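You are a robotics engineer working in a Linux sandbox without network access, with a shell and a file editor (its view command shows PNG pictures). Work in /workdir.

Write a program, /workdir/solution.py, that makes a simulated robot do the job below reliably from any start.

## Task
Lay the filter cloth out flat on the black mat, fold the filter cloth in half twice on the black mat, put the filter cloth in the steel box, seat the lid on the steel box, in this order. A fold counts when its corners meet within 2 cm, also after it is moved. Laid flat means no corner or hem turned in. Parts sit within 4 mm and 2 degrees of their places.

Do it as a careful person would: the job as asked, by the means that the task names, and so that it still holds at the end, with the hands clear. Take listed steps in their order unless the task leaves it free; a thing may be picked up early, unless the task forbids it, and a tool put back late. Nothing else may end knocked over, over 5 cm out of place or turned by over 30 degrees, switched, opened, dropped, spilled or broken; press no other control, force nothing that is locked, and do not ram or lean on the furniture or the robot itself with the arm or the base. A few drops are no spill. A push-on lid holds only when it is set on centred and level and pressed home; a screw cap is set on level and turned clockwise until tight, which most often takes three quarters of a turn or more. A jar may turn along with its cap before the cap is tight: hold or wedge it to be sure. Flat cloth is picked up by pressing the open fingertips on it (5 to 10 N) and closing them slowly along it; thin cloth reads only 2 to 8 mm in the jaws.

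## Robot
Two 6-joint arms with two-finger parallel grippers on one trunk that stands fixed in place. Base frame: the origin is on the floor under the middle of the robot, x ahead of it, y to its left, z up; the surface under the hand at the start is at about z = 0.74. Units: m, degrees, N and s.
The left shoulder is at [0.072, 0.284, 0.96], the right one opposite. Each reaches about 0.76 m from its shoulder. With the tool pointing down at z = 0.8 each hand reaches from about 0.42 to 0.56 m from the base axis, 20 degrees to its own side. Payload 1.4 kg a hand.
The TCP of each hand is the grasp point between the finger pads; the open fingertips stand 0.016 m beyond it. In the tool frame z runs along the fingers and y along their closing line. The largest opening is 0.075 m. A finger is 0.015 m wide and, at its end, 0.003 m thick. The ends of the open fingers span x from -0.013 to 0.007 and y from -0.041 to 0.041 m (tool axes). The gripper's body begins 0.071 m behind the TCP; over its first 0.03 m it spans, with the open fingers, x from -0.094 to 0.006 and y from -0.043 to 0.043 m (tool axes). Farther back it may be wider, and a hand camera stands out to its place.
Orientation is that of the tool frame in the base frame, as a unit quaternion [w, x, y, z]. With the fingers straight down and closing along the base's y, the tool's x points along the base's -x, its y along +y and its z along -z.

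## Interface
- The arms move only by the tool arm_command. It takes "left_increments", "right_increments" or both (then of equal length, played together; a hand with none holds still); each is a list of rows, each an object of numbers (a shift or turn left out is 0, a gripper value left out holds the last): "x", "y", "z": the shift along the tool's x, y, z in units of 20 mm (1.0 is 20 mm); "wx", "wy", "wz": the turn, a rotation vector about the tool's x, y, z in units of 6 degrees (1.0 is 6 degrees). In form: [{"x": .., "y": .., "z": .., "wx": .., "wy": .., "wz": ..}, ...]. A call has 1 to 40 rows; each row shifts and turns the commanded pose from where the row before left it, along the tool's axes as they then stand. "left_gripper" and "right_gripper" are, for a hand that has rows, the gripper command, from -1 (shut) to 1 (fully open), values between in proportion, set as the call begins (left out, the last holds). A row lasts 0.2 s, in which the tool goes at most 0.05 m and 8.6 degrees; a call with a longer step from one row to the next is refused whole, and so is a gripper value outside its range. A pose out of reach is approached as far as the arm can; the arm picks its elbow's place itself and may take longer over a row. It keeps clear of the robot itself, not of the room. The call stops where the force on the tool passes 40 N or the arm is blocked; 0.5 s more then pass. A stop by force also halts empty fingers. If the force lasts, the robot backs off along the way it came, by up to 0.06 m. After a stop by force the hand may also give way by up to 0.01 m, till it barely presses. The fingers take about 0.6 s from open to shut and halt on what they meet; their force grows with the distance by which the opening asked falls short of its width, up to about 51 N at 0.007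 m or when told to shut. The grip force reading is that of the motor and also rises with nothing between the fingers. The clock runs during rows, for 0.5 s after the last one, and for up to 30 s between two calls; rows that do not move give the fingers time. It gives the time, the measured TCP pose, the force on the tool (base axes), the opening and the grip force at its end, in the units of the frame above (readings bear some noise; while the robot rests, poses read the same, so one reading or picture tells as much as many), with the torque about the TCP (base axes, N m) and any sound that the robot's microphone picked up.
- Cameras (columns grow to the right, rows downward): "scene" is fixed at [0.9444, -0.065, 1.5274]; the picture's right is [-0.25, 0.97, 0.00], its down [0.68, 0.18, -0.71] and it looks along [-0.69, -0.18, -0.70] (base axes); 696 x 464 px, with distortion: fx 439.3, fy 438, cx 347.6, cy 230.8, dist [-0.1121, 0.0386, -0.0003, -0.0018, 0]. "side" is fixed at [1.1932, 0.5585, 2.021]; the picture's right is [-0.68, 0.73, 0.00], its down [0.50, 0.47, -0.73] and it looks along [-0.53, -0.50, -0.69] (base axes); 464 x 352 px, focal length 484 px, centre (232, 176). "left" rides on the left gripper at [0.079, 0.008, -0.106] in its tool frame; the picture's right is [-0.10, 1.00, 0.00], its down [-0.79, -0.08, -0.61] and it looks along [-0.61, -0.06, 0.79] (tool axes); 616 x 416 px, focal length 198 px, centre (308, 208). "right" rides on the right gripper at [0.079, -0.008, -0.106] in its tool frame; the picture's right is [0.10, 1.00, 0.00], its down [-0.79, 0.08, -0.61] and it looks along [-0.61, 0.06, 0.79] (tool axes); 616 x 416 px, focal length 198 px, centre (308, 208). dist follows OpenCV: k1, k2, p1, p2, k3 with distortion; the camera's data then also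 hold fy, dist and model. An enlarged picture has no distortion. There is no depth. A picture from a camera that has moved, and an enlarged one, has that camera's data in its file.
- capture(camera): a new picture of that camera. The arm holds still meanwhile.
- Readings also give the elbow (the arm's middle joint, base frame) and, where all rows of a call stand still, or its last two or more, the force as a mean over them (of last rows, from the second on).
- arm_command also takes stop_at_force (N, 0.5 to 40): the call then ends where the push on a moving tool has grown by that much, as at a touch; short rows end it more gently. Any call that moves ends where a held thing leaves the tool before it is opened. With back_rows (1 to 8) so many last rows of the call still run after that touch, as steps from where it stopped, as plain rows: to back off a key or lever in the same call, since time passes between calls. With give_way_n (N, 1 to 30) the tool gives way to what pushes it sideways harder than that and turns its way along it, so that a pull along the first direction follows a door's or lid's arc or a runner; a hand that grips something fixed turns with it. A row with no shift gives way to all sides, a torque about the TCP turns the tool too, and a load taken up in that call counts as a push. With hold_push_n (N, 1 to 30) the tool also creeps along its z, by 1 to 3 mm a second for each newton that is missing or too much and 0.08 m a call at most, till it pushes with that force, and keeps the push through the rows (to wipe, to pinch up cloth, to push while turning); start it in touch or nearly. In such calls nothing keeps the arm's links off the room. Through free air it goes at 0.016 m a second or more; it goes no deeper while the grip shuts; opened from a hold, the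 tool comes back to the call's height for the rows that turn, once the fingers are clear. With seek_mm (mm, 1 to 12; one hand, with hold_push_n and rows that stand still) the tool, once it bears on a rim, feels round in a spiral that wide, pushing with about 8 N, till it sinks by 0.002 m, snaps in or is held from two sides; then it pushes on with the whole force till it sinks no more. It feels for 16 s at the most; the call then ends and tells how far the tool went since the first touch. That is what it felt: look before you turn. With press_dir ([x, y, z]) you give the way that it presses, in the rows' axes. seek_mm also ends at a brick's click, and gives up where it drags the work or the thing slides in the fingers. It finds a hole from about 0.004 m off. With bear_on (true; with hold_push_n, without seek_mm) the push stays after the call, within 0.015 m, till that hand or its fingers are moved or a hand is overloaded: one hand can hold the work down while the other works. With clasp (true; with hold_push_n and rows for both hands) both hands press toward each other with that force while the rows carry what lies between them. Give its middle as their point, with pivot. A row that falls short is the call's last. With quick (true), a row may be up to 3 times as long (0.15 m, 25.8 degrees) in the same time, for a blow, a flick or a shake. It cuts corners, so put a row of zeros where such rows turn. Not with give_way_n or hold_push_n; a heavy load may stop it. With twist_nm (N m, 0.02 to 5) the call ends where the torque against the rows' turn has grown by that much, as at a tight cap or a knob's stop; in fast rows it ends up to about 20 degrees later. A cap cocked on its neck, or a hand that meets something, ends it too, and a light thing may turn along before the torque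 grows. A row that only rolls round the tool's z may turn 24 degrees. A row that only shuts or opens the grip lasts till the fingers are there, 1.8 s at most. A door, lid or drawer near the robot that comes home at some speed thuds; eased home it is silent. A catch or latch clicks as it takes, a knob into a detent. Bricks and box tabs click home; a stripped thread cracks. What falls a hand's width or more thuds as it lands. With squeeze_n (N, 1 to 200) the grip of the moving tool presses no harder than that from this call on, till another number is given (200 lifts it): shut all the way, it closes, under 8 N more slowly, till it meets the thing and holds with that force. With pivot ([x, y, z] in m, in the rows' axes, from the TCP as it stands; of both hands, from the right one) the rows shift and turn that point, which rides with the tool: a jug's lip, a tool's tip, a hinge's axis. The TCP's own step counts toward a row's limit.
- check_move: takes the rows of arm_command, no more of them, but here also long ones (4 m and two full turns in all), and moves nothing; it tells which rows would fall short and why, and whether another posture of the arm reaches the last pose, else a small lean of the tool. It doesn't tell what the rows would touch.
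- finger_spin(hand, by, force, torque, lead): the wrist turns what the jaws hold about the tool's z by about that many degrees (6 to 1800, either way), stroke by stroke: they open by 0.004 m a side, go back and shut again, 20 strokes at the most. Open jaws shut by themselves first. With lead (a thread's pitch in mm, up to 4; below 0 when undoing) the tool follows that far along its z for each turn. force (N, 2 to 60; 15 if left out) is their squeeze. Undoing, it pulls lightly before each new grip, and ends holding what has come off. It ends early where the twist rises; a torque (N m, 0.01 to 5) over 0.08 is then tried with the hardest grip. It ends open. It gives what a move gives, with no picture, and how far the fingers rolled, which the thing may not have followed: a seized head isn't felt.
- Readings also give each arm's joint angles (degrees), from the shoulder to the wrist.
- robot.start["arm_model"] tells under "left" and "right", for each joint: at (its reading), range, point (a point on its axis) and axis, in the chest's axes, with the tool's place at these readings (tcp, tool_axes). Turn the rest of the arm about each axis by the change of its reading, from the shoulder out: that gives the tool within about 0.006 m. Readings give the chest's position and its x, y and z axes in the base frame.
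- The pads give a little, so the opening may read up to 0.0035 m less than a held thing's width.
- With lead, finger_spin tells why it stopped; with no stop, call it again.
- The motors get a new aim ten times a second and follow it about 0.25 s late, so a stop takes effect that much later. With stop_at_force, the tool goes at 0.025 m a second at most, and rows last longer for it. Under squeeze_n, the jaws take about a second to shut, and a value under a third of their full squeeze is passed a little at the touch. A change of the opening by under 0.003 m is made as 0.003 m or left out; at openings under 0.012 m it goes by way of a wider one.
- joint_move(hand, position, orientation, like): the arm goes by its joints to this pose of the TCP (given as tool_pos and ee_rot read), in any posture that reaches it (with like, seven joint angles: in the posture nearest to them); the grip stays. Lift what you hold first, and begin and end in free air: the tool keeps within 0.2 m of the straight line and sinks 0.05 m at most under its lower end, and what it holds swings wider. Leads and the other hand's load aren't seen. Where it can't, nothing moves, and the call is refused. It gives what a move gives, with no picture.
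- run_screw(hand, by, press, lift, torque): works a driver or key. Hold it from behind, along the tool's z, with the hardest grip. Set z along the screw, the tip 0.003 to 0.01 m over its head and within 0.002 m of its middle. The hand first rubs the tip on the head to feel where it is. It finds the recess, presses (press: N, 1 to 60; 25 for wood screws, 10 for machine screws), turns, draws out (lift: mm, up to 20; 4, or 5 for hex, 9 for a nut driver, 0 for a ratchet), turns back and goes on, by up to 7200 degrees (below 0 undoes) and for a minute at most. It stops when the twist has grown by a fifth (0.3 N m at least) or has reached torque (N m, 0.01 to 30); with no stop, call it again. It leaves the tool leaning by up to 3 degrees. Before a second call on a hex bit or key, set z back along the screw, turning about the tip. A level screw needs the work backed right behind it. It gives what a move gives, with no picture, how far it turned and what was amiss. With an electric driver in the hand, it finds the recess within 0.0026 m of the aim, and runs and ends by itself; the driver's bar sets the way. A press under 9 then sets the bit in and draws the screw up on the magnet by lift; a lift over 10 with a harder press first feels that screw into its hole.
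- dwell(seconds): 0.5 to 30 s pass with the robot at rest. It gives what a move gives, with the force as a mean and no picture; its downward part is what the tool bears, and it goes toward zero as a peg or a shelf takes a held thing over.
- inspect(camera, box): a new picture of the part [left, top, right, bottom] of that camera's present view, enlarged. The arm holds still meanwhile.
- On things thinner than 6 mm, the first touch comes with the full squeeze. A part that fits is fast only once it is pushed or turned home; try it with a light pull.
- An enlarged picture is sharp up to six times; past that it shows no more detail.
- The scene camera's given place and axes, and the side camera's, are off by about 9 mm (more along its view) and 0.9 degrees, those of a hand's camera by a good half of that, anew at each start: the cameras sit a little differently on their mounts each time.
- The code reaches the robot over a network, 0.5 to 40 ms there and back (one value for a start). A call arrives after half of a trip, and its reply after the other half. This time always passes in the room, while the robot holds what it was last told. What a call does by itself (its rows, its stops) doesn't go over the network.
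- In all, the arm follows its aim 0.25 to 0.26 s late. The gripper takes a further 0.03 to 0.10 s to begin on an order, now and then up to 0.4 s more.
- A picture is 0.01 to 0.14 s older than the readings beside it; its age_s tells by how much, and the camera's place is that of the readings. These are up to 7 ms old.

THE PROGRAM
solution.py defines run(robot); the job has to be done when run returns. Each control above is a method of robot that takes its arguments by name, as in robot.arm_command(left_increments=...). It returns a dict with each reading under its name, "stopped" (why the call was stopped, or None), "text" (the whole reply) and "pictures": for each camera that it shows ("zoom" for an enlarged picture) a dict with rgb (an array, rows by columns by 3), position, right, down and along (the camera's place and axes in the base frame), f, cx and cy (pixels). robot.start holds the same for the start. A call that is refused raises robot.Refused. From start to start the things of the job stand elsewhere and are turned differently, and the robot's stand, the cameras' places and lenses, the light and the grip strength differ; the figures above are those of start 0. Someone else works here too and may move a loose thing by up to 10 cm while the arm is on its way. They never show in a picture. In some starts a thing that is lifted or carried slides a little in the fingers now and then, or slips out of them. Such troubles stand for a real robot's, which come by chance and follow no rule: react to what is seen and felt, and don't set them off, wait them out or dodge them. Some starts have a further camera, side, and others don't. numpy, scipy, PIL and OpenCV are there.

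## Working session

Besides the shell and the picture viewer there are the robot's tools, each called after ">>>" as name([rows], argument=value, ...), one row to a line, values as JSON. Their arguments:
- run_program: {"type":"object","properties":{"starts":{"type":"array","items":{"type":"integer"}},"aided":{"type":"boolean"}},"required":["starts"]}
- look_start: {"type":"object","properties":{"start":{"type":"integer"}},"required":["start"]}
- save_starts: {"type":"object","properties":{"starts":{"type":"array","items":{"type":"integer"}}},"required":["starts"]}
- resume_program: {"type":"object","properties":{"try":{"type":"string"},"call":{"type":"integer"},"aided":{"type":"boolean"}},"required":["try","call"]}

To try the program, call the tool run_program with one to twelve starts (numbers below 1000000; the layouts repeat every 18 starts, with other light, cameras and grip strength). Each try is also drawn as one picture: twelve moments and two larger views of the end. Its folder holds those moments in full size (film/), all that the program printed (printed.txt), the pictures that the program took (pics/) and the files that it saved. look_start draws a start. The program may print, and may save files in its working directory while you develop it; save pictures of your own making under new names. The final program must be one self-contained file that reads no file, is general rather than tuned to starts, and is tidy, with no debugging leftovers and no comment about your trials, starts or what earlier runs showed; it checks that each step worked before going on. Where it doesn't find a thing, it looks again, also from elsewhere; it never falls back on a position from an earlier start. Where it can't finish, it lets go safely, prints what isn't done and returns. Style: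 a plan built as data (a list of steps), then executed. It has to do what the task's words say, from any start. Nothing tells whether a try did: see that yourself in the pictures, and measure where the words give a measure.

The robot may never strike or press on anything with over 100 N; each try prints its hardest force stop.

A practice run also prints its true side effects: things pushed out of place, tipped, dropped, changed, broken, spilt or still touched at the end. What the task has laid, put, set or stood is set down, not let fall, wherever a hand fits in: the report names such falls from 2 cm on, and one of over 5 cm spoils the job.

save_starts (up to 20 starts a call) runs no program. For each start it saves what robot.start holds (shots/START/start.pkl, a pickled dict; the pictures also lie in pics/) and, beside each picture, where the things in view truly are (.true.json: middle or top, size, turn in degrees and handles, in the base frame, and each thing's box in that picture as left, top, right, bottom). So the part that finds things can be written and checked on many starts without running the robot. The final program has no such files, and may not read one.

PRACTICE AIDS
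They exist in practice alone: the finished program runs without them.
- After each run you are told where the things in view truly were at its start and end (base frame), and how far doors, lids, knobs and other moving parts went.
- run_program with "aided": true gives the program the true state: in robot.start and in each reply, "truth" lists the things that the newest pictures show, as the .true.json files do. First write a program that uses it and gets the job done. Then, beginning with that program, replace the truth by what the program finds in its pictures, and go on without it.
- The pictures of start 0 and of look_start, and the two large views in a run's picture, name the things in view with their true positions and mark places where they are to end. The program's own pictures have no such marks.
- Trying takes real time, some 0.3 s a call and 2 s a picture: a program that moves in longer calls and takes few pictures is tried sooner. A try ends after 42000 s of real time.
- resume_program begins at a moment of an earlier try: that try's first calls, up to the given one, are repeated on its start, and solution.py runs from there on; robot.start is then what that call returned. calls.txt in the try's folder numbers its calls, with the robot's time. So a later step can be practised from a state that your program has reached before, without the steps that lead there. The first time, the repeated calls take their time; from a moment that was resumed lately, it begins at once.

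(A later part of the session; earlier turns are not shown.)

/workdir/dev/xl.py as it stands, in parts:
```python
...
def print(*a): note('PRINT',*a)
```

```bash
cd /workdir; cat src/f_cloth_vision.py; cat dev/rp.py
```

```text
# ---------------------------------------------------------------- seeing the cloth

TABLE_GRID = Grid((-0.30, -0.47), (0.37, 0.50), 0.001)
QUADRANTS = ((-1, 1), (1, 1), (1, -1), (-1, -1))


def disc(radius):
    return cv2.getStructuringElement(cv2.MORPH_ELLIPSE, (2 * radius + 1,) * 2)


def largest_patch(mask):
    """The outline of the mask's largest patch as (row, column) cells, and the patch with its holes filled."""
    outlines = cv2.findContours(np.uint8(mask), cv2.RETR_EXTERNAL, cv2.CHAIN_APPROX_NONE)[0]
    filled = np.zeros(mask.shape, np.uint8)
    if not outlines:
        return np.zeros((0, 2)), filled > 0
    outline = max(outlines, key=cv2.contourArea)
    return outline[:, 0, ::-1], cv2.drawContours(filled, [outline], 0, 1, -1) > 0


def pixels_within(view, sides):
    """Where the view shows the table top between these sides, or what lies on it."""
    rows, columns = view.rgb.shape[:2]
    pixels = np.stack(np.meshgrid(np.arange(2, columns, 4), np.arange(2, rows, 4)), -1)
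    xy = view.on_plane(pixels)[..., :2]
    within = (xy @ SIDE_NORMALS[:, :2].T < sides).all(-1)
    return cv2.resize(np.uint8(within), (columns, rows), interpolation=cv2.INTER_NEAREST) > 0


def cloth_pixels(view):
    """Where the view shows the cloth: bright, and of a hue that no blend of wood and grey has."""
    logs = np.log(cv2.GaussianBlur(view.rgb.astype(np.float32), (0, 0), 2.0) + 4)
    tint = logs[..., :2] - logs[..., 1:] - view.white
    hue, light = tint[..., 1] - 1.47 * tint[..., 0], view.logs[..., 1]
    usable = pixels_within(view, TABLE_SIDES + [-0.005, 0.03, 0.03, 0]) & (view.rgb[..., 2] < 246)
    plain = usable & (hue < 0.055)
    if plain.sum() > 2000:
        hue = hue - np.median(hue[plain])
    hued = usable & (hue > 0.045) & (tint[..., 1] > 0.08) & ((view.rgb[..., 0] < 248) | (tint[..., 1] < 0.25))
    sure = cv2.erode(np.uint8(hued), disc(4)) > 0
    if sure.sum() < 30:
        return np.zeros(light.shape, bool)
    level = np.percentile(light[sure], 60)
    dark = plain & (light < level - 0.5) & view.grey() & ~view.hidden
    floor = np.median(light[dark]) + 0.2 if dark.sum() > 2000 else level - 0.7
    core = cv2.morphologyEx(np.uint8(hued & (light > floor)), cv2.MORPH_OPEN, disc(2))
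    rim = ((cv2.dilate(core, disc(3)) > 0) & (light > np.maximum(cv2.dilate(light, disc(3)) - 0.42, floor))
           & (view.tint()[..., 0] < 0.14) & (tint[..., 1] > 0.09))
    mask = np.uint8(rim | (cv2.erode(core, disc(3)) > 0))
    return cv2.medianBlur(cv2.morphologyEx(mask, cv2.MORPH_CLOSE, disc(2)), 3) > 0


class Outline:
    """The cloth's outline on the mat's plane, as points a millimetre apart, counter-clockwise."""

    def __init__(self, mask):
        cells, self.mask = largest_patch(mask)
        self.area = self.mask.sum() * TABLE_GRID.step ** 2
        self.points = np.zeros((0, 2))
        if self.area > 5e-4:
            xy = gaussian_filter1d(TABLE_GRID.place(cells), 1.0, axis=0, mode='wrap')
            xy = xy if cv2.contourArea(np.float32(xy), True) > 0 else xy[::-1]
            along = np.r_[0, np.cumsum(norm(np.diff(xy, axis=0), axis=1))]
            self.points = np.stack([np.interp(np.arange(0, along[-1], 0.001), along, c) for c in xy.T], 1)
            self.middle = TABLE_GRID.place(np.argwhere(self.mask).mean(0))

    def peaks(self, arm, widest):
        """Where the outline, taken at this scale, turns left most sharply."""
        if len(self.points) < 4 * arm:
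            return []
        ahead, behind = (unit(np.roll(self.points, -k, 0) - self.points) for k in (arm, -arm))
        angles = np.arctan2((left_of(ahead) * behind).sum(1), (ahead * behind).sum(1)) % (2 * np.pi)
        return np.flatnonzero((angles == minimum_filter1d(angles, arm, mode='wrap')) & (angles < widest))

    def square_corner(self, index):
        """The corner that the sides round this point of the outline would make, were its tip not turned."""
        def fitted(wider, missing):
            rough = Corner(np.roll(self.points, -index, 0), 36 + 2 * wider, 80 + 2 * wider, 1.5 * missing)
            start = self.nearest(self.crossing(rough.xy, rough.inward))
            return Corner(np.roll(self.points, -start, 0), 27 + wider, 70 + wider, missing)

        corner = fitted(0, 0.02)
        if corner.doubt < 6 or len(self.points) < 900:
            return corner
        return min(corner, fitted(22, 0.04), key=lambda corner: corner.doubt)

    @cached_property
    def corners(self):
        """The pointed places of the outline, and the square corners whose tips stand up or are turned in."""
        pointed = [Corner(np.roll(self.points, -k, 0), 4, 32, 0.001) for k in self.peaks(22, rad(135))]
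        cropped = [self.square_corner(k) for k in self.peaks(55, rad(122))]
        corners = []
        for corner in sorted(pointed + [c for c in cropped if c.doubt < 7 and c.blunt > 0.003], key=lambda c: c.doubt):
            if all(norm(corner.xy - other.xy) > 0.03 for other in corners):
                corners.append(corner)
        return corners

    def nearest(self, xy):
        return int(norm(self.points - xy, axis=1).argmin())

    def crossing(self, xy, along):
        """The place nearest to xy where the outline crosses the line through it."""
        aside = np.abs((self.points - xy) @ left_of(along))
        return self.points[(norm(self.points - xy, axis=1) + 10 * aside).argmin()]

    def bulge(self, start, end, skip=0.0):
        """How far the outline strays from the straight line between two of its places, the shorter way round."""
        first, last = sorted((self.nearest(start), self.nearest(end)))
        arc = min(self.points[first:last + 1], np.vstack([self.points[last:], self.points[:first + 1]]), key=len)
        middle = np.minimum(norm(arc - start, axis=1), norm(arc - end, axis=1)) >= skip
        return np.abs((arc[middle] - start) @ left_of(unit(end - start))).max(initial=0)

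    def squared(self, way):
        """The direction of the side that runs most nearly that way, taking the outline for a rectangle."""
        if len(self.points) < 300:
            raise Failed('the cloth is not in view')
        angle = rad(cv2.minAreaRect(np.float32(self.points))[2])
        return direction(heading(way) + wrap(angle - heading(way), np.pi / 2))

    def quad(self, ahead):
        """The outline's corners near-left, far-left, far-right and near-right, taking it for a rectangle."""
        ahead = self.squared(ahead)
        return [self.square_corner((self.points @ (a * ahead + b * left_of(ahead))).argmax()) for a, b in QUADRANTS]


class Corner:
    """A corner of an outline that starts there: where its sides meet, how much of its tip is missing, how sure it is."""

    def __init__(self, points, first, last, missing):
        sides, anchors, wobble = [], [], 0
        for stretch in (points[first:last], points[-first:-last:-1]):
            anchor, way = stretch.mean(0), np.linalg.svd(stretch - stretch.mean(0))[2][0]
            wobble = max(wobble, np.abs((stretch - anchor) @ left_of(way)).max())
            sides.append(way * np.sign(way @ (stretch[-1] - stretch[0])))
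            anchors.append(anchor)
        steps = np.linalg.lstsq(np.transpose([sides[0], -sides[1]]), anchors[1] - anchors[0], rcond=None)[0]
        crossing = anchors[0] + steps[0] * sides[0]
        self.inward = unit(sides[0] + sides[1])
        tip = min(np.vstack([points[:last], points[-last:]]), key=lambda xy: xy @ self.inward)
        self.blunt = max((tip - crossing) @ self.inward, 0)
        self.xy = tip if self.blunt == 0 else crossing if self.blunt < missing + 0.003 else points[0]
        self.handle = self.xy + max((points[0] - self.xy) @ self.inward - 0.012, 0) * self.inward
        self.angle = np.arccos(np.clip(sides[0] @ sides[1], -1, 1))
        self.doubt = (((self.angle - np.pi / 2) / rad(12)) ** 2 + (max(self.blunt - missing, 0) / 0.0015) ** 2
                      + (wobble / 0.0015) ** 2 + missing / 0.01)


def cloth_outline(views):
    """The outline of what some view shows as cloth and no view shows as bare."""
    cloth, bare = False, False
    for view in views:
        pixels, light = cloth_pixels(view), view.logs[..., 1]
        wood = view.wood() & ~pixels_within(view, np.tile(MAT_HALF, 2) - 0.012)
        pale = ~pixels & ~wood & (light > (np.median(light[pixels]) - 0.3 if pixels.any() else np.inf))
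        unknown = view.hidden | pale | (cv2.dilate(cv2.erode(np.uint8(pale), disc(2)), disc(4)) > 0)
        shown = cv2.morphologyEx(np.uint8(TABLE_GRID.draw(view, pixels, MAT_Z + 0.001) > 0.5), cv2.MORPH_CLOSE, disc(9))
        filled, known = largest_patch(shown)[1], TABLE_GRID.draw(view, ~unknown, MAT_Z + 0.001) > 0.9
        cloth, bare = cloth | filled, bare | known & ~filled & (shown == 0)
    return Outline(cv2.morphologyEx(np.uint8(cloth & ~bare), cv2.MORPH_OPEN, disc(1)))


def twill(view, outline, ahead):
    """Which way the ribs of the open cloth's weave slant: above zero where it is limp from near right to far left."""
    ahead, steps = outline.squared(ahead), np.arange(-0.125, 0.125, 0.001)
    spots = outline.middle + steps[:, None, None] * ahead + steps[:, None] * left_of(ahead)
    light = view.sample(view.logs.mean(2), view.project(np.dstack([spots, np.full(spots.shape[:2], MAT_Z + 0.002)])))
    light = light - cv2.GaussianBlur(light, (0, 0), 6)

    def ribs(angle):
        waves = [cv2.getGaborKernel((49, 49), 8, angle, 10, 1, phase, cv2.CV_32F) for phase in (0, np.pi / 2)]
        return np.median(np.hypot(*[cv2.filter2D(light, -1, wave) for wave in waves]))

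    return np.log(ribs(np.pi / 4) / ribs(-np.pi / 4))


def printed_line(views, xy, along, stretch, height, reach):
    """The point abreast of xy on the line that is printed along this stretch from it; None if none shows."""
    across = np.arange(-reach - 0.006, reach + 0.006, 0.0005)
    spots = xy + np.linspace(*stretch, 17)[:, None, None] * along + across[:, None] * left_of(along)
    offsets = []
    for view in views:
        pixels = view.project(np.dstack([spots, np.full(spots.shape[:2], MAT_Z + height)]))
        if view.inside(pixels).all() and not view.sample(np.uint8(view.hidden), pixels).any():
            blue = gaussian_filter1d(view.sample(view.logs[..., 2] - view.logs[..., 0], pixels).mean(0), 2)
            dip = np.minimum(blue[:-24], blue[24:]) - blue[12:-12]
            offsets += [across[12 + dip.argmax()]] if dip.max() > 0.012 else []
    return xy + np.median(offsets) * left_of(along) if offsets else None
# replay of a final-build run from its pics/
exec(open('/workdir/dev/load.py').read())
import os
def note(*a): 
    if VERB: print(*a)
VERB=False
for nm in 'stage stage_things stage_tip stage_lid stage_box stage_flap stage_left stage_scoop'.split(): globals()[nm]=lambda *a,**k:None
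class Pics:
    def __init__(s,run):
        s.run=run; s.start=pickle.load(open(f'/workdir/shots/{run.split("start")[1]}/start.pkl','rb'))
        s.F={int(os.path.basename(f).split('_')[0]):f for f in glob.glob(f'/workdir/runs/{run}/pics/*.png')}
        cache=f'/workdir/dev/fc/{run}.sv'
        r=type('R',(),dict(start=s.start))
        if os.path.exists(cache): s.poses,s.sv,s.qs=pickle.load(open(cache,'rb')); sv=Survey.__new__(Survey); sv.__dict__.update(s.sv); s.sv=sv; s.rig=Rig(r,sv); return
        sv=s.sv=start_survey(r); s.rig=Rig(r,sv); s.poses={}; s.qs={}; seen={'left':[],'right':[]}; q={}
        for n in sorted(s.F):
            cam=s.cam(n)
            if n and cam in HANDS:
                v=sv.view(cam,s.data(n)); high=sv.tool_pose(cam,v.q)[0][2]>MAT_Z+.06
                ok=high and sv.register(v)
                if n<16:
                    if ok and measure_white(v): sv.white[cam]=v.white
                    seen[cam].append(v)
                    if len(seen[cam])==4: sv.register_fingers(cam,seen[cam])
                s.poses[n]=(v.place,v.axes,ok); q[cam]=v.q
            s.qs[n]=dict(q)
        pickle.dump((s.poses,sv.__dict__,s.qs),open(cache,'wb'))
    def cam(s,n): return os.path.basename(s.F[n])[:-4].split('_')[1]
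    def data(s,n):
        d=json.load(open(s.F[n][:-3]+'json')); d['rgb']=cv2.imread(s.F[n])[:,:,::-1].copy(); return d
    def view(s,n,hide=True):
        cam,d=s.cam(n),s.data(n); m=n
        if cam=='zoom':
            cam=next((c for c in('scene','side') if c in s.start['pictures'] and norm(np.array(s.start['pictures'][c]['position'])-d['position'])<.002),None)
            if cam is None:
                m=max(k for k in s.poses if k<n and norm(np.array(json.load(open(s.F[k][:-3]+'json'))['position'])-d['position'])<.004); cam=s.cam(m)
        v=s.sv.view(cam,d)
        if cam in HANDS: v.place,v.axes,v.registered=s.poses[m]
        k=n+1 if s.F.get(n+1) and s.cam(n)=='left' and s.cam(n+1)=='right' else n
        for h in s.rig.hands: h.q=s.qs[k][h.name]
        if hide: v.hidden=s.rig.hidden(v)
        return v
    def look(s,n):
        'views of a mat look beginning at picture n'
        nf=len([c for c in('scene','side') if c in s.start['pictures']])
        return [v for v in(s.view(n),s.view(n+1)) if v.registered]+[s.view(n+2+nf+k) for k in range(nf)]
```

>>> save_starts(starts=[258])

```text
shots/258: start.pkl, pics/000_scene.true.json, pics/000_right.true.json, pics/000_left.true.json, pics/000_side.true.json
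```

```bash
cd /workdir; ls -lt runs | head -20
```

```text
total 1472
drwxr-xr-x 3 agent agent 4096 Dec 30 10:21 062_start252
drwxr-xr-x 4 agent agent 4096 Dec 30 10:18 061_start258
drwxr-xr-x 4 agent agent 4096 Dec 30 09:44 061_start254
drwxr-xr-x 4 agent agent 4096 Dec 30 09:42 061_start248
drwxr-xr-x 4 agent agent 4096 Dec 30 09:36 061_start250
drwxr-xr-x 4 agent agent 4096 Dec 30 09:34 061_start251
drwxr-xr-x 4 agent agent 4096 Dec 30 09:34 061_start257
drwxr-xr-x 4 agent agent 4096 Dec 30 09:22 061_start255
drwxr-xr-x 4 agent agent 4096 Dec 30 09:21 061_start249
drwxr-xr-x 4 agent agent 4096 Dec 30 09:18 061_start259
drwxr-xr-x 4 agent agent 4096 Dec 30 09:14 061_start256
drwxr-xr-x 4 agent agent 4096 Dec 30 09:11 061_start253
drwxr-xr-x 4 agent agent 4096 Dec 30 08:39 061_start252
drwxr-xr-x 4 agent agent 4096 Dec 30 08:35 060_start244
drwxr-xr-x 4 agent agent 4096 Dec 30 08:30 059_start244
drwxr-xr-x 4 agent agent 4096 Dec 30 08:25 058_start244
drwxr-xr-x 4 agent agent 4096 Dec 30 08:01 057_start244
drwxr-xr-x 4 agent agent 4096 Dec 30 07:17 056_start244
drwxr-xr-x 4 agent agent 4096 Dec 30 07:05 056_start242
```

```bash
cd /workdir; cat > dev/an200.py <<'E'
import pickle, numpy as np, cv2
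D=pickle.load(open('dev/f2top0.pkl','rb'))+pickle.load(open('dev/f2top1.pkl','rb'))
def disc(r): return cv2.getStructuringElement(cv2.MORPH_ELLIPSE,(2*r+1,)*2)
tiles=[]
for d in sorted(D,key=lambda d:d['tag']):
    inner=cv2.erode(np.uint8(d['mask']),disc(15))>0
    out=[]
    for (cam,rgb,lr,vis,cl),sl in zip(d['views'],d['slopes']):
        light=cv2.GaussianBlur(lr.astype(np.float32),(0,0),1)
        g=cv2.morphologyEx(light,cv2.MORPH_GRADIENT,disc(3))
        ok=inner&(cv2.erode(np.uint8(vis),disc(6))>0)
        out.append(f"{cam[:2]} {int((ok&(g>.12)).sum()):5d}/{int((ok&(g>.2)).sum()):4d} ({ok.sum()/inner.sum():.1f})")
    print(d['tag'].ljust(9),np.round(np.array(d['sides'])*1e3),' | '.join(out))
E
python3 dev/an200.py
```

```text
199:368   [160. 168.] le     0/   0 (1.0) | ri    32/   1 (1.0) | sc   110/  76 (1.0) | si     7/   0 (1.0)
200:640   [157. 161.] le     0/   0 (1.0) | ri     0/   0 (1.0) | sc    92/   0 (1.0) | si    42/   6 (1.0)
201:294   [163. 163.] le     0/   0 (1.0) | ri     0/   0 (1.0) | sc    73/   8 (1.0) | si    33/  23 (1.0)
202:328   [161. 161.] le    22/  10 (1.0) | ri    43/  15 (1.0) | sc    83/   0 (1.0) | si    10/   0 (1.0)
203:249   [160. 163.] le     0/   0 (1.0) | ri     0/   0 (1.0) | sc    63/   0 (1.0) | si    40/   0 (1.0)
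205:247   [159. 160.] le   424/  27 (1.0) | ri   378/  63 (1.0) | sc   758/  42 (1.0) | si   426/  44 (1.0)
206:421   [163. 169.] le     0/   0 (1.0) | ri     0/   0 (1.0) | sc    49/   0 (1.0) | si     9/   0 (1.0)
207:479   [162. 163.] le     0/   0 (1.0) | ri     0/   0 (1.0) | sc    12/   0 (1.0) | si    51/   0 (1.0)
208:602   [160. 163.] le   105/   0 (1.0) | ri     0/   0 (1.0) | sc   194/   0 (1.0) | si   327/   4 (1.0)
209:334   [161. 172.] le     0/   0 (1.0) | ri    24/   0 (1.0) | sc    60/   0 (1.0) | si    80/   0 (1.0)
210:453   [161. 164.] le     0/   0 (1.0) | ri     5/   0 (1.0) | sc    34/   0 (1.0) | si    74/   0 (1.0)
211:222   [161. 163.] le   187/   0 (1.0) | ri    99/   0 (1.0) | sc   371/   0 (1.0)
212:276   [156. 165.] le    93/   0 (1.0) | ri   103/   0 (1.0) | sc   194/   0 (1.0) | si   221/   0 (1.0)
213:205   [160. 161.] le     0/   0 (1.0) | ri     0/   0 (1.0) | sc    29/   0 (1.0)
215:203   [164. 169.] le    34/   0 (1.0) | ri     0/   0 (1.0) | sc    29/  20 (1.0)
217:302   [161. 164.] le   118/   0 (1.0) | ri   100/   0 (1.0) | sc   139/   0 (1.0) | si   110/  18 (1.0)
218:339   [159. 160.] le     0/   0 (1.0) | ri     0/   0 (1.0) | sc   135/   0 (1.0) | si    74/   0 (1.0)
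219:471   [162. 165.] le     0/   0 (1.0) | ri     0/   0 (1.0) | sc   133/  46 (1.0) | si    17/   0 (1.0)
220:221   [160. 164.] le     0/   0 (1.0) | ri     0/   0 (1.0) | sc    31/   0 (1.0) | si    60/   0 (1.0)
221:375   [159. 163.] le     0/   0 (1.0) | ri     0/   0 (1.0) | sc    18/   0 (1.0) | si     1/   0 (1.0)
222:290   [176. 179.] le   398/ 156 (1.0) | ri     0/   0 (1.0) | sc   676/ 491 (1.0) | si   106/   0 (1.0)
222:545   [177. 195.] le   480/  50 (1.0) | ri   120/   0 (1.0) | sc  1122/ 665 (1.0) | si   431/  26 (1.0)
223:302   [162. 164.] le   274/  86 (1.0) | ri    95/   7 (1.0) | sc   498/ 103 (1.0)
224:424   [162. 164.] le   281/ 122 (1.0) | ri   340/  71 (1.0) | sc   341/  77 (1.0) | si   365/  67 (1.0)
225:300   [164. 167.] le    10/   0 (1.0) | ri     0/   0 (1.0) | sc   147/  15 (1.0) | si    29/   0 (1.0)
226:274   [161. 165.] le    12/   0 (1.0) | ri     0/   0 (1.0) | sc   149/   0 (1.0) | si   210/   0 (0.9)
227:331   [162. 165.] le    17/   0 (1.0) | ri   175/   0 (1.0) | sc   428/  31 (1.0) | si   657/  72 (1.0)
228:479   [162. 163.] le   102/   7 (1.0) | ri   143/   0 (1.0) | sc   206/  17 (1.0) | si   180/  21 (1.0)
229:313   [162. 175.] le     3/   0 (1.0) | ri    65/  32 (1.0) | sc     9/   0 (1.0) | si    10/   0 (1.0)
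231:217   [160. 160.] le     0/   0 (1.0) | ri    60/   9 (1.0) | sc    27/   0 (1.0) | si   179/ 116 (1.0)
232:201   [163. 174.] le   267/ 109 (1.0) | ri   833/ 285 (1.0) | sc  1661/ 849 (1.0)
233:570   [157. 157.] le    38/   4 (1.0) | ri    55/   0 (1.0) | sc   122/ 111 (1.0) | si    31/   0 (1.0)
235:283   [157. 168.] le   290/ 124 (1.0) | ri   562/   0 (1.0) | sc   714/ 151 (1.0) | si  1037/   7 (1.0)
236:247   [159. 168.] le   126/   0 (1.0) | ri   542/  65 (1.0) | sc  1377/ 353 (1.0) | si  1476/ 551 (1.0)
237:228   [161. 166.] le     0/   0 (1.0) | ri     0/   0 (1.0) | sc    28/   0 (1.0) | si    45/   0 (1.0)
238:198   [170. 173.] le   164/  50 (1.0) | ri   268/  40 (1.0) | sc   561/   0 (1.0) | si   655/  19 (1.0)
239:253   [162. 169.] le     0/   0 (1.0) | ri     0/   0 (1.0) | sc    30/   0 (1.0) | si    22/   0 (1.0)
240:301   [166. 167.] le    11/   0 (1.0) | ri    63/   0 (1.0) | sc   254/   0 (1.0) | si   284/  67 (1.0)
241:317   [162. 169.] le    92/   0 (1.0) | ri     0/   0 (1.0) | sc   133/   0 (1.0) | si   204/   0 (1.0)
242:359   [160. 172.] le   145/   3 (1.0) | ri     1/   0 (1.0) | sc   183/   0 (1.0) | si   260/   0 (1.0)
243:351   [167. 169.] le    25/   0 (1.0) | ri     0/   0 (1.0) | sc    75/   4 (1.0) | si    29/   0 (1.0)
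244:189   [156. 160.] le   268/   0 (1.0) | ri    45/   0 (1.0) | sc  1587/ 332 (1.0) | si  1528/ 313 (1.0)
245:275   [170. 174.] le    45/   0 (1.0) | ri    33/   0 (1.0) | sc   130/  30 (1.0) | si   101/   0 (1.0)
246:199   [158. 165.] le  2196/ 122 (1.0) | ri  1872/ 359 (1.0) | sc  3941/2343 (1.0) | si   743/ 403 (0.1)
247:402   [159. 160.] le     0/   0 (1.0) | ri    66/  34 (1.0) | sc    98/   0 (1.0) | si   174/  85 (1.0)
248:557   [162. 163.] le    71/   0 (1.0) | ri    66/   0 (1.0) | sc   164/  30 (1.0) | si   202/  72 (1.0)
249:348   [159. 166.] le     4/   0 (1.0) | ri    21/   0 (1.0) | sc    31/  11 (1.0) | si    33/   0 (1.0)
250:512   [163. 170.] le     0/   0 (1.0) | ri   113/  32 (1.0) | sc   319/ 207 (1.0) | si    33/   0 (1.0)
251:515   [160. 161.] le     0/   0 (1.0) | ri     0/   0 (1.0) | sc    26/   0 (1.0) | si     0/   0 (1.0)
253:253   [166. 168.] le   125/  28 (1.0) | ri    10/   0 (1.0) | sc    28/   0 (1.0) | si   233/  55 (1.0)
255:374   [155. 170.] le     0/   0 (1.0) | ri     0/   0 (1.0) | sc    53/   0 (1.0) | si     3/   0 (1.0)
256:303   [167. 167.] le   182/   0 (1.0) | ri   815/ 224 (1.0) | sc   185/   0 (1.0) | si   872/ 314 (1.0)
257:419   [156. 174.] le    69/   0 (1.0) | ri   323/ 103 (1.0) | sc   832/ 169 (1.0) | si   939/ 215 (1.0)
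258:342   [160. 177.] le     0/   0 (1.0) | ri     0/   0 (1.0) | sc     0/   0 (1.0) | si     0/   0 (1.0)
258:855   [162. 173.] le     0/   0 (1.0) | ri     0/   0 (1.0) | sc    46/  32 (1.0) | si     4/   0 (1.0)
259:340   [161. 170.] le    68/   0 (1.0) | ri   100/   0 (1.0) | sc   162/   0 (1.0) | si   223/   0 (1.0)
```

```bash
cd /workdir; cat > dev/an201.py <<'E'
import pickle, numpy as np, cv2, sys
D={d['tag']:d for d in pickle.load(open('dev/f2top0.pkl','rb'))+pickle.load(open('dev/f2top1.pkl','rb'))}
cols=[]
for t in sys.argv[1:]:
    d=D[t]; col=[]
    for (cam,rgb,lr,vis,cl) in d['views']:
        im=np.ascontiguousarray(rgb[:,:,::-1]).astype(np.uint8); im=cv2.resize(im,(230,230),interpolation=cv2.INTER_CUBIC)
        cv2.putText(im,t[:3]+cam[:2],(2,12),0,.45,(0,255,255),1); col.append(im)
    while len(col)<4: col.append(np.zeros((230,230,3),np.uint8))
    cols.append(np.vstack(col))
cv2.imwrite('dev/t.png',np.hstack(cols))
E
python3 dev/an201.py 256:303 246:199 257:419 236:247 244:189 235:283 232:201 258:342
```

```text
(no output)
```

View /workdir/dev/t.png

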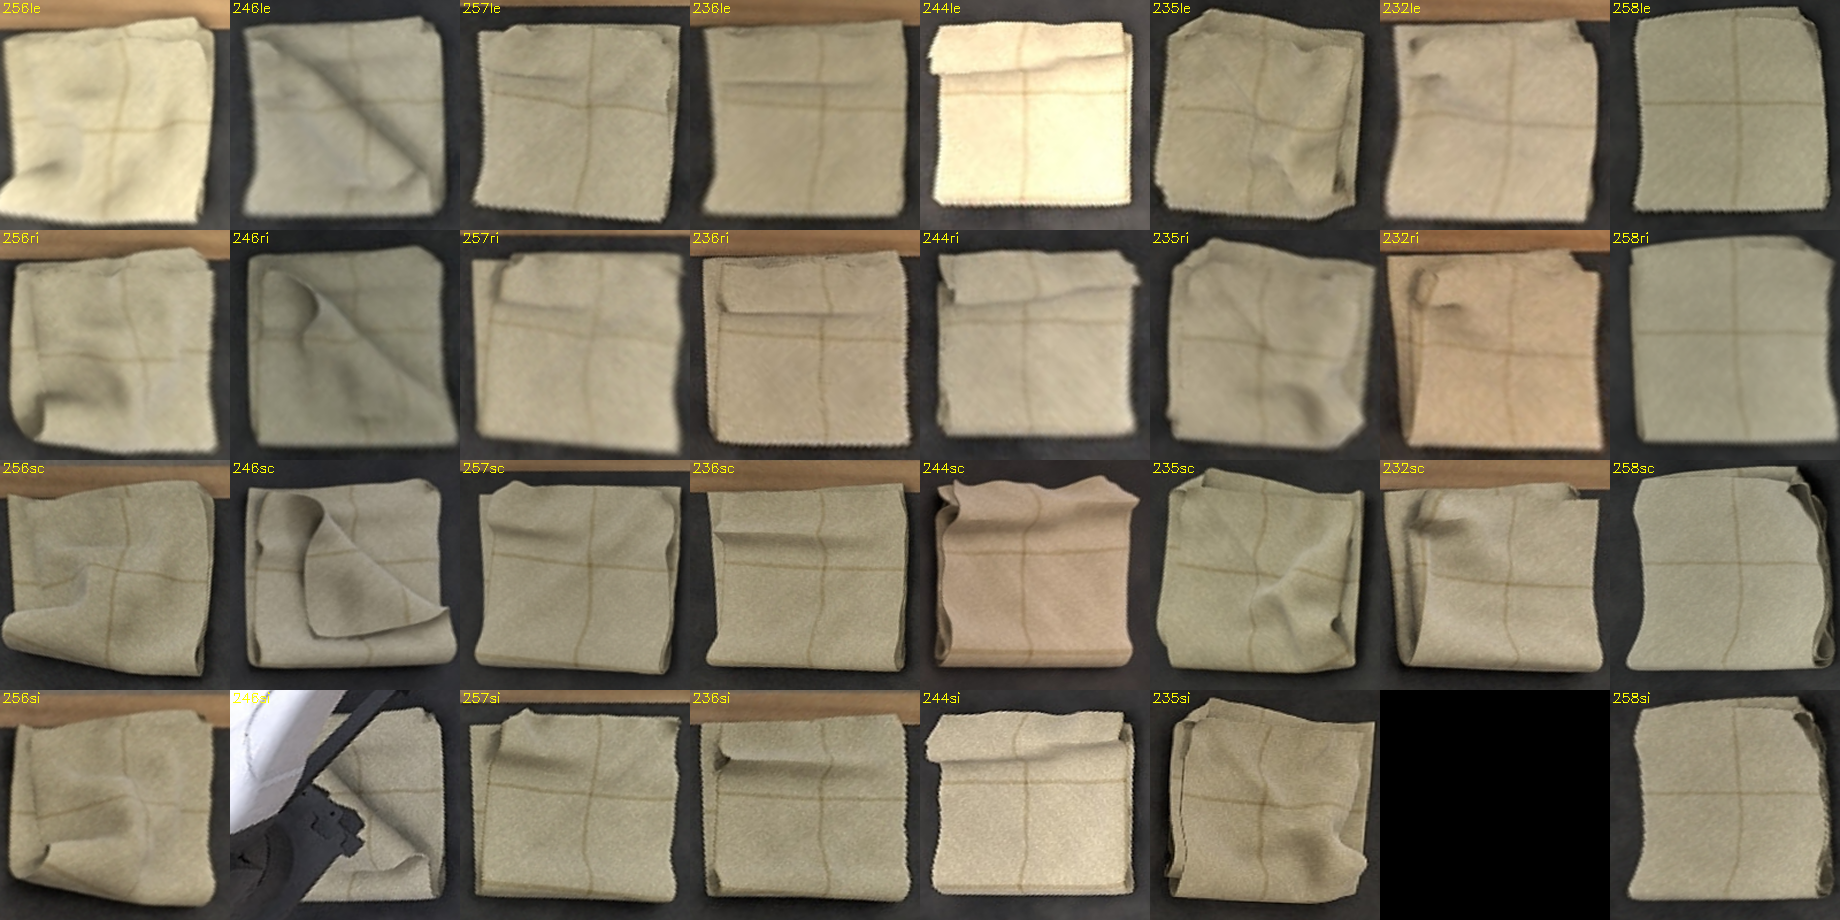

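```bash
cd /workdir; cat > dev/an202.py <<'E'
import pickle, numpy as np, cv2, glob, re
D=pickle.load(open('dev/f2top0.pkl','rb'))+pickle.load(open('dev/f2top1.pkl','rb'))
def disc(r): return cv2.getStructuringElement(cv2.MORPH_ELLIPSE,(2*r+1,)*2)
for d in sorted(D,key=lambda d:d['tag']):
    inner=cv2.erode(np.uint8(d['mask']),disc(15))>0
    inner[:100]=False
    out=[];v=[]
    for (cam,rgb,lr,vis,cl),sl in zip(d['views'],d['slopes']):
        light=cv2.GaussianBlur(lr.astype(np.float32),(0,0),1)
        g=cv2.morphologyEx(light,cv2.MORPH_GRADIENT,disc(3))
        ok=inner&(cv2.erode(np.uint8(vis),disc(6))>0)
        out.append(f"{cam[:2]} {int((ok&(g>.12)).sum()):5d}"); v.append((ok&(g>.12)).sum())
    s=d['tag'].split(':')[0]
    ex=''
    for f in sorted(glob.glob(f'runs/05[3-6]_start{s}/printed.txt')):
        ex=' ; '.join(l.strip()[:70] for l in open(f) if 'excess' in l)[:150]
    print(d['tag'].ljust(9),f'{np.mean(v):6.0f}',' | '.join(out),ex)
E
python3 dev/an202.py; grep -n -i -E "flap" runs/056_start236/printed.txt | head
```

```text
199:368        1 le     0 | ri     0 | sc     5 | si     0 
200:640        0 le     0 | ri     0 | sc     1 | si     0 
201:294        2 le     0 | ri     0 | sc     6 | si     0 
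202:328        3 le     0 | ri     0 | sc    11 | si     1 
203:249        2 le     0 | ri     0 | sc     6 | si     0 
205:247       18 le    25 | ri     0 | sc    45 | si     0 
206:421        1 le     0 | ri     0 | sc     5 | si     0 
207:479        2 le     0 | ri     0 | sc     0 | si     6 
208:602        0 le     0 | ri     0 | sc     0 | si     0 
209:334        4 le     0 | ri     0 | sc    18 | si     0 
210:453        1 le     0 | ri     0 | sc     0 | si     3 
211:222        0 le     0 | ri     0 | sc     0 
212:276        6 le     0 | ri     0 | sc    23 | si     2 
213:205        0 le     0 | ri     0 | sc     0 
215:203        3 le     0 | ri     0 | sc     9 
217:302       17 le     0 | ri     0 | sc    45 | si    23 
218:339        7 le     0 | ri     0 | sc     3 | si    26 
219:471       10 le     0 | ri     0 | sc    40 | si     0 
220:221        4 le     0 | ri     0 | sc     5 | si    11 
221:375        3 le     0 | ri     0 | sc    12 | si     1 
222:290        9 le     0 | ri     0 | sc    35 | si     0 
222:545      343 le   359 | ri     0 | sc   766 | si   248 
223:302       29 le     0 | ri    48 | sc    39 
224:424        9 le     0 | ri     0 | sc    10 | si    26 
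225:300        7 le     0 | ri     0 | sc    27 | si     0 
226:274        0 le     0 | ri     0 | sc     0 | si     0 
227:331       29 le     0 | ri     0 | sc    38 | si    78 
228:479        4 le     0 | ri     0 | sc     7 | si    10 
229:313        2 le     0 | ri     0 | sc     8 | si     0 
231:217        6 le     0 | ri     0 | sc    15 | si    11 
232:201      161 le     0 | ri    63 | sc   419 
233:570       35 le     0 | ri     0 | sc   122 | si    19 
235:283      526 le   168 | ri   459 | sc   639 | si   838 
236:247        0 le     0 | ri     0 | sc     0 | si     0 
237:228        0 le     0 | ri     0 | sc     0 | si     0 
238:198        0 le     0 | ri     0 | sc     0 | si     0 
239:253        1 le     0 | ri     0 | sc     3 | si     0 
240:301        0 le     0 | ri     0 | sc     0 | si     0 
241:317        0 le     0 | ri     0 | sc     0 | si     0 
242:359        0 le     0 | ri     0 | sc     0 | si     0 
243:351        0 le     0 | ri     0 | sc     0 | si     0 
244:189        3 le     0 | ri     0 | sc    12 | si     0 
245:275        8 le     0 | ri    28 | sc     1 | si     1 
246:199     1031 le  1066 | ri   228 | sc  2086 | si   743 
247:402        0 le     0 | ri     0 | sc     0 | si     0 
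248:557        3 le     0 | ri     0 | sc    11 | si     0 
249:348        0 le     0 | ri     0 | sc     0 | si     0 
250:512        0 le     0 | ri     0 | sc     0 | si     0 
251:515        4 le     0 | ri     0 | sc    18 | si     0 
253:253        0 le     0 | ri     0 | sc     0 | si     0 
255:374        2 le     0 | ri     0 | sc     9 | si     0 
256:303      492 le   176 | ri   795 | sc   151 | si   844 
257:419        1 le     0 | ri     0 | sc     3 | si     0 
258:342        0 le     0 | ri     0 | sc     0 | si     0 
258:855        4 le     0 | ri     0 | sc    16 | si     0 
259:340        2 le     0 | ri     0 | sc     3 | si     7 
```

```bash
cd /workdir; ls runs/061_start258 | head; cat runs/061_start258/printed.txt; tail -3 runs/061_start258/calls.txt; ls dev | head -150 | tr '\n' ' '
```

```text
calls.txt
film
film.png
pics
printed.txt
solution.py
make room for the cloth: the lid is not in the hand
Not done: seat the lid on the box
878 1059.3 s inspect
879 1059.3 s capture
880 1059.4 s inspect
an1.py an10.py an100.py an101.py an102.py an103.py an104.py an105.py an106.py an107.py an108.py an109.py an11.py an110.py an111.py an112.py an113.py an114.py an115.py an12.py an120.py an121.py an122.py an123.py an124.py an125.py an126.py an127.py an128.py an129.py an13.py an130.py an131.py an132.py an133.py an134.py an135.py an136.py an14.py an140.py an140.txt an141.py an142.py an143.py an144.py an145.py an146.py an147.py an148.py an15.py an150.py an151.py an152.py an153.py an154.py an155.py an156.py an157.py an158.py an159.py an16.py an160.py an161.py an162.py an17.py an170.py an171.py an172.py an173.py an174.py an175.py an176.py an177.py an178.py an18.py an180.py an181.py an182.py an183.py an184.py an185.py an186.py an187.py an188.py an189.py an19.py an190.py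 an2.py an20.py an200.py an201.py an202.py an21.py an22.py an23.py an24.py an25.py an26.py an27.py an28.py an29.py an3.py an30.py an31.py an32.py an33.py an34.py an35.py an36.py an37.py an38.py an4.py an40.py an41.py an42.py an43.py an44.py an45.py an46.py an47.py an48.py an49.py an5.py an50.py an51.py an52.py an53.py an54.py an55.py an56.py an57.py an58.py an59.py an6.py an60.py an61.py an62.py an63.py an64.py an65.py an66.py an67.py an68.py an69.py an7.py an70.py an71.py an72.py an73.py an74.py # NOTES (dev only)
```

```bash
cd /workdir; cat dev/an188.py; cat dev/lk.py; cat dev/load.py | head -80
```

```text
exec(open('/workdir/dev/rp.py').read())
ims=[]; PP={}
for a in sys.argv[1:]:
  k,ns=a.split(':')
  for n in map(int,ns.split(',')):
    P=PP.setdefault(k,None) or Pics(f'061_start{k}'); PP[k]=P; V=P.look(n); o=cloth_outline(V)
    g=Grid(o.middle-.2,o.middle+.2,.00125); row=[]
    for v in V:
        im=np.ascontiguousarray(g.draw(v,np.where(v.hidden[...,None],v.rgb//2+np.uint8([0,0,100]),v.rgb),MAT_Z+.001).astype(np.uint8))
        own=cloth_outline([v])
        if len(own.points): cv2.polylines(im,[np.int32(np.round(g.cell(own.points)[:,::-1]))],True,(255,0,0),1)
        cv2.polylines(im,[np.int32(np.round(g.cell(o.points)[:,::-1]))],True,(0,255,0),1)
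        cv2.putText(im,f'{k} {n} {v.camera}',(3,14),0,.5,(255,255,0),1); row.append(im[:320,:320])
    ims+=row+[0*row[0]]*(4-len(row))
sheet(ims,4)
# lk.py run : groups of consecutive pictures
import sys,glob,os
for run in sys.argv[1:]:
    P=sorted((int(os.path.basename(f).split('_')[0]),os.path.basename(f)[:-4].split('_')[1]) for f in glob.glob(f'/workdir/runs/{run}/pics/*.png'))
    G=[]
    for n,c in P:
        if G and n-G[-1][-1][0]<=1: G[-1].append((n,c))
        else: G.append([(n,c)])
    print(run,' '.join(f"{g[0][0]}:{''.join(c[0] for _,c in g)}" for g in G))
import sys,pickle,json,time,glob
for f in sorted(glob.glob('/workdir/src/[a-y]_*.py')): exec(compile(open(f).read(),f,'exec'))
np.set_printoptions(precision=3,suppress=True,linewidth=200)
class Log:
    """views of a logged run"""
    def __init__(s,name):
        s.D=pickle.load(open(f'/workdir/runs/{name}/log.pkl','rb')); s.log=s.D['log']; s.by={e['n']:e for e in s.log}
    def survey(s,n):
        k=min(k for k in s.D['states'] if k>=n); sv=Survey.__new__(Survey); sv.__dict__.update(pickle.loads(s.D['states'][k]['survey'])); sv.fixed={k:{**v,'rgb':np.zeros(v['rgb'],np.uint8)} for k,v in getattr(sv,'fixed',{}).items()}; return sv
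    def pics(s): return [(e['n'],e['name'],e['args']['camera']) for e in s.log if e['name'] in('capture','inspect')]
    def view(s,n,register=True):
        e=s.by[n]; cam=e['args']['camera']; p=dict(next(iter(e['reply']['pictures'].values())))
        p['rgb']=cv2.imdecode(np.frombuffer(p['rgb'],np.uint8),1)[:,:,::-1]
        sv=s.survey(n); v=sv.view(cam,p)
        if cam in HANDS and register:
            if e['name']=='capture': v.registered=sv.register(v)
            else:
                m=max(k for k,nm,c in s.pics() if k<n and nm=='capture' and c==cam); w=s.view(m); v.place,v.axes=w.place,w.axes
        v.hidden=s.rig(n,sv).hidden(v)
        return v
    def rig(s,n,sv=None):
        st=dict(s.D['start'])
        for e in s.log:
            if e['n']<=n: st.update({k:v for k,v in e['reply'].items() if k.startswith(('left_','right_'))})
        r=type('R',(),dict(start=st)); return Rig(r,sv or s.survey(n))
    def looks(s):
        'groups of pictures taken without a move between'
        out=[];cur=[]
        for e in s.log:
            if e['name'] in('capture','inspect'): cur.append(e['n'])
            elif cur: out.append(cur);cur=[]
        return out+([cur] if cur else [])
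    def rounds(s):
        return [ns for ns in s.looks() if s.by[ns[0]]['name']=='inspect' and s.by[ns[-1]]['name']=='capture' and len(ns)>=3]
    def corners(s,ns):
        T=next((t for t in map(s.truth,ns) if t),None); return None if T is None else s.to_mat(T['own_corners'])
    def truth(s,n,name='filter cloth'):
        T=s.by[n]['reply'].get('truth') or []; return next((t for t in T if t['name']==name),None)
    def to_mat(s,p):
        m=s.D['extra']['mat'] if s.D.get('extra') else next(t for t in s.D['start']['truth'] if t['name']=='black mat')
        return (np.array(p,float)-[m['top'][0],m['top'][1],0])@about_z(rad(m['yaw']+90))
def sheet(ims,cols,out='/workdir/dev/t.png',w=None):
    if w: ims=[cv2.resize(i,(w,int(round(w*i.shape[0]/i.shape[1]))),interpolation=cv2.INTER_AREA) for i in ims]
    H=max(i.shape[0] for i in ims); W=max(i.shape[1] for i in ims)
    ims=[np.pad(i,((0,H-i.shape[0]),(0,W-i.shape[1]),(0,0))) for i in ims]
    while len(ims)%cols: ims.append(np.zeros_like(ims[0]))
    cv2.imwrite(out,np.vstack([np.hstack(ims[k:k+cols]) for k in range(0,len(ims),cols)])[:,:,::-1])
def top(v,o=None,C=None,low=(-.26,-.24),high=(.24,.46),cs=True):
    g=TABLE_GRID; im=np.ascontiguousarray(g.draw(v,v.rgb,MAT_Z+.001).astype(np.uint8))
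    P=lambda p:tuple(int(round(k)) for k in g.cell(p)[::-1])
    if o is not None and len(o.points):
        cv2.polylines(im,[np.int32(np.round(g.cell(o.points)[:,::-1]))],True,(0,255,0),1)
        for c in (o.corners if cs else []):
            cv2.line(im,P(c.xy),P(c.xy+.02*c.inward),(0,255,255),1); cv2.putText(im,f'{c.doubt:.0f}',P(c.xy-.015*c.inward),0,.45,(255,255,0) if c.doubt<4 else (0,200,255))
    if C is not None:
        for i,p in enumerate(C): cv2.circle(im,P(p),4,(255,0,0),1)
    a,b=g.cell(low).astype(int),g.cell(high).astype(int)
    return np.ascontiguousarray(im[a[0]:b[0],a[1]:b[1]])
def cached(o):
    out=[]
    for d in pickle.load(open(f"/workdir/dev/fc/{o['run']}_{o['n']}.pkl",'rb')):
        v=View.__new__(View); v.__dict__.update(d); v.rgb=cv2.imdecode(v.rgb,1)[:,:,::-1]
        v.hidden=np.unpackbits(v.hidden)[:v.rgb.shape[0]*v.rgb.shape[1]].reshape(v.rgb.shape[:2])>0
        v.logs=np.log(cv2.GaussianBlur(v.rgb.astype(np.float32),(0,0),0.8)+4); out.append(v)
    return out
```

```bash
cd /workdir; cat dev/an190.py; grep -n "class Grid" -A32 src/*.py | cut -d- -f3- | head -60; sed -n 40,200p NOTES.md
```

```text
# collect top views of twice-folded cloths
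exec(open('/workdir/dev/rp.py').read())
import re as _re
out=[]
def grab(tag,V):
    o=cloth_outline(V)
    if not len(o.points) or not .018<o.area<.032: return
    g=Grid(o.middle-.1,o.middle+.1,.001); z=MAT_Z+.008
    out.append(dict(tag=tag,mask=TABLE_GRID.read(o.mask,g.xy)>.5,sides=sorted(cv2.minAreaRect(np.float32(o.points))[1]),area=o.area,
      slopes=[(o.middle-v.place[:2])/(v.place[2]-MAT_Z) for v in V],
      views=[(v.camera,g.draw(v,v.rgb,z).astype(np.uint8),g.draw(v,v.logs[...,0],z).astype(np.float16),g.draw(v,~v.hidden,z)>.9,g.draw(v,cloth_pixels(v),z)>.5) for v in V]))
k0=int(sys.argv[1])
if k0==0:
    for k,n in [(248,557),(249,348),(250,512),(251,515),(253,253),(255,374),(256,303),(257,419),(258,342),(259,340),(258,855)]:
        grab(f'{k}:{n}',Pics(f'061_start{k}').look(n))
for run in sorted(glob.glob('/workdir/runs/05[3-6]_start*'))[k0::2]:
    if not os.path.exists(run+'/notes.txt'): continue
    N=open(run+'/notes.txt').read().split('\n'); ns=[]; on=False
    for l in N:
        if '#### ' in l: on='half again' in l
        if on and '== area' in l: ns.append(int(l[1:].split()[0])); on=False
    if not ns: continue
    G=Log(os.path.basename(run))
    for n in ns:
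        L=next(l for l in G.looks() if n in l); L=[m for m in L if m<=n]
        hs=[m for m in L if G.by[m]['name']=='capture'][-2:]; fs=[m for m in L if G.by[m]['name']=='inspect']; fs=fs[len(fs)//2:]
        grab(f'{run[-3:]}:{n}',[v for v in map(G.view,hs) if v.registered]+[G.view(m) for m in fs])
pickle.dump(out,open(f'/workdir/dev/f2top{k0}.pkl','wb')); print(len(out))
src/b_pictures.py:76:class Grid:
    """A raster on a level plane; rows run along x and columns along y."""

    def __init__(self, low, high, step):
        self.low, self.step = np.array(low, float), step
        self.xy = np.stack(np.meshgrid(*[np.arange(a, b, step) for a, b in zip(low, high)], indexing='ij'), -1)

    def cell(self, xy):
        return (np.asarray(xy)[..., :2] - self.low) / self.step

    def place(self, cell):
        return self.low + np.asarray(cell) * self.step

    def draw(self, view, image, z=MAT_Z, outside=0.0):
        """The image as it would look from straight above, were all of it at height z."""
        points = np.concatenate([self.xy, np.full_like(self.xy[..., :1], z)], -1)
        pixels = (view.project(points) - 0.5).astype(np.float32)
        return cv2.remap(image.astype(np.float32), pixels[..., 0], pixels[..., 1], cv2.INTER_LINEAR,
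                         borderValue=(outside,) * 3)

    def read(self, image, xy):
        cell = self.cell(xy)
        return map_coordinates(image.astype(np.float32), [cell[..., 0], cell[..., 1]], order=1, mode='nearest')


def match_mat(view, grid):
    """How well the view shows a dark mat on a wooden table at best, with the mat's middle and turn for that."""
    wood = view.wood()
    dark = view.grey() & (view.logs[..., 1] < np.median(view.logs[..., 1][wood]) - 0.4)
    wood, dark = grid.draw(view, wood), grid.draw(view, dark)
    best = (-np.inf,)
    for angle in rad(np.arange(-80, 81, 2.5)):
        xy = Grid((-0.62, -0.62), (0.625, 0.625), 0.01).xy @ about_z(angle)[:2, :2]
```

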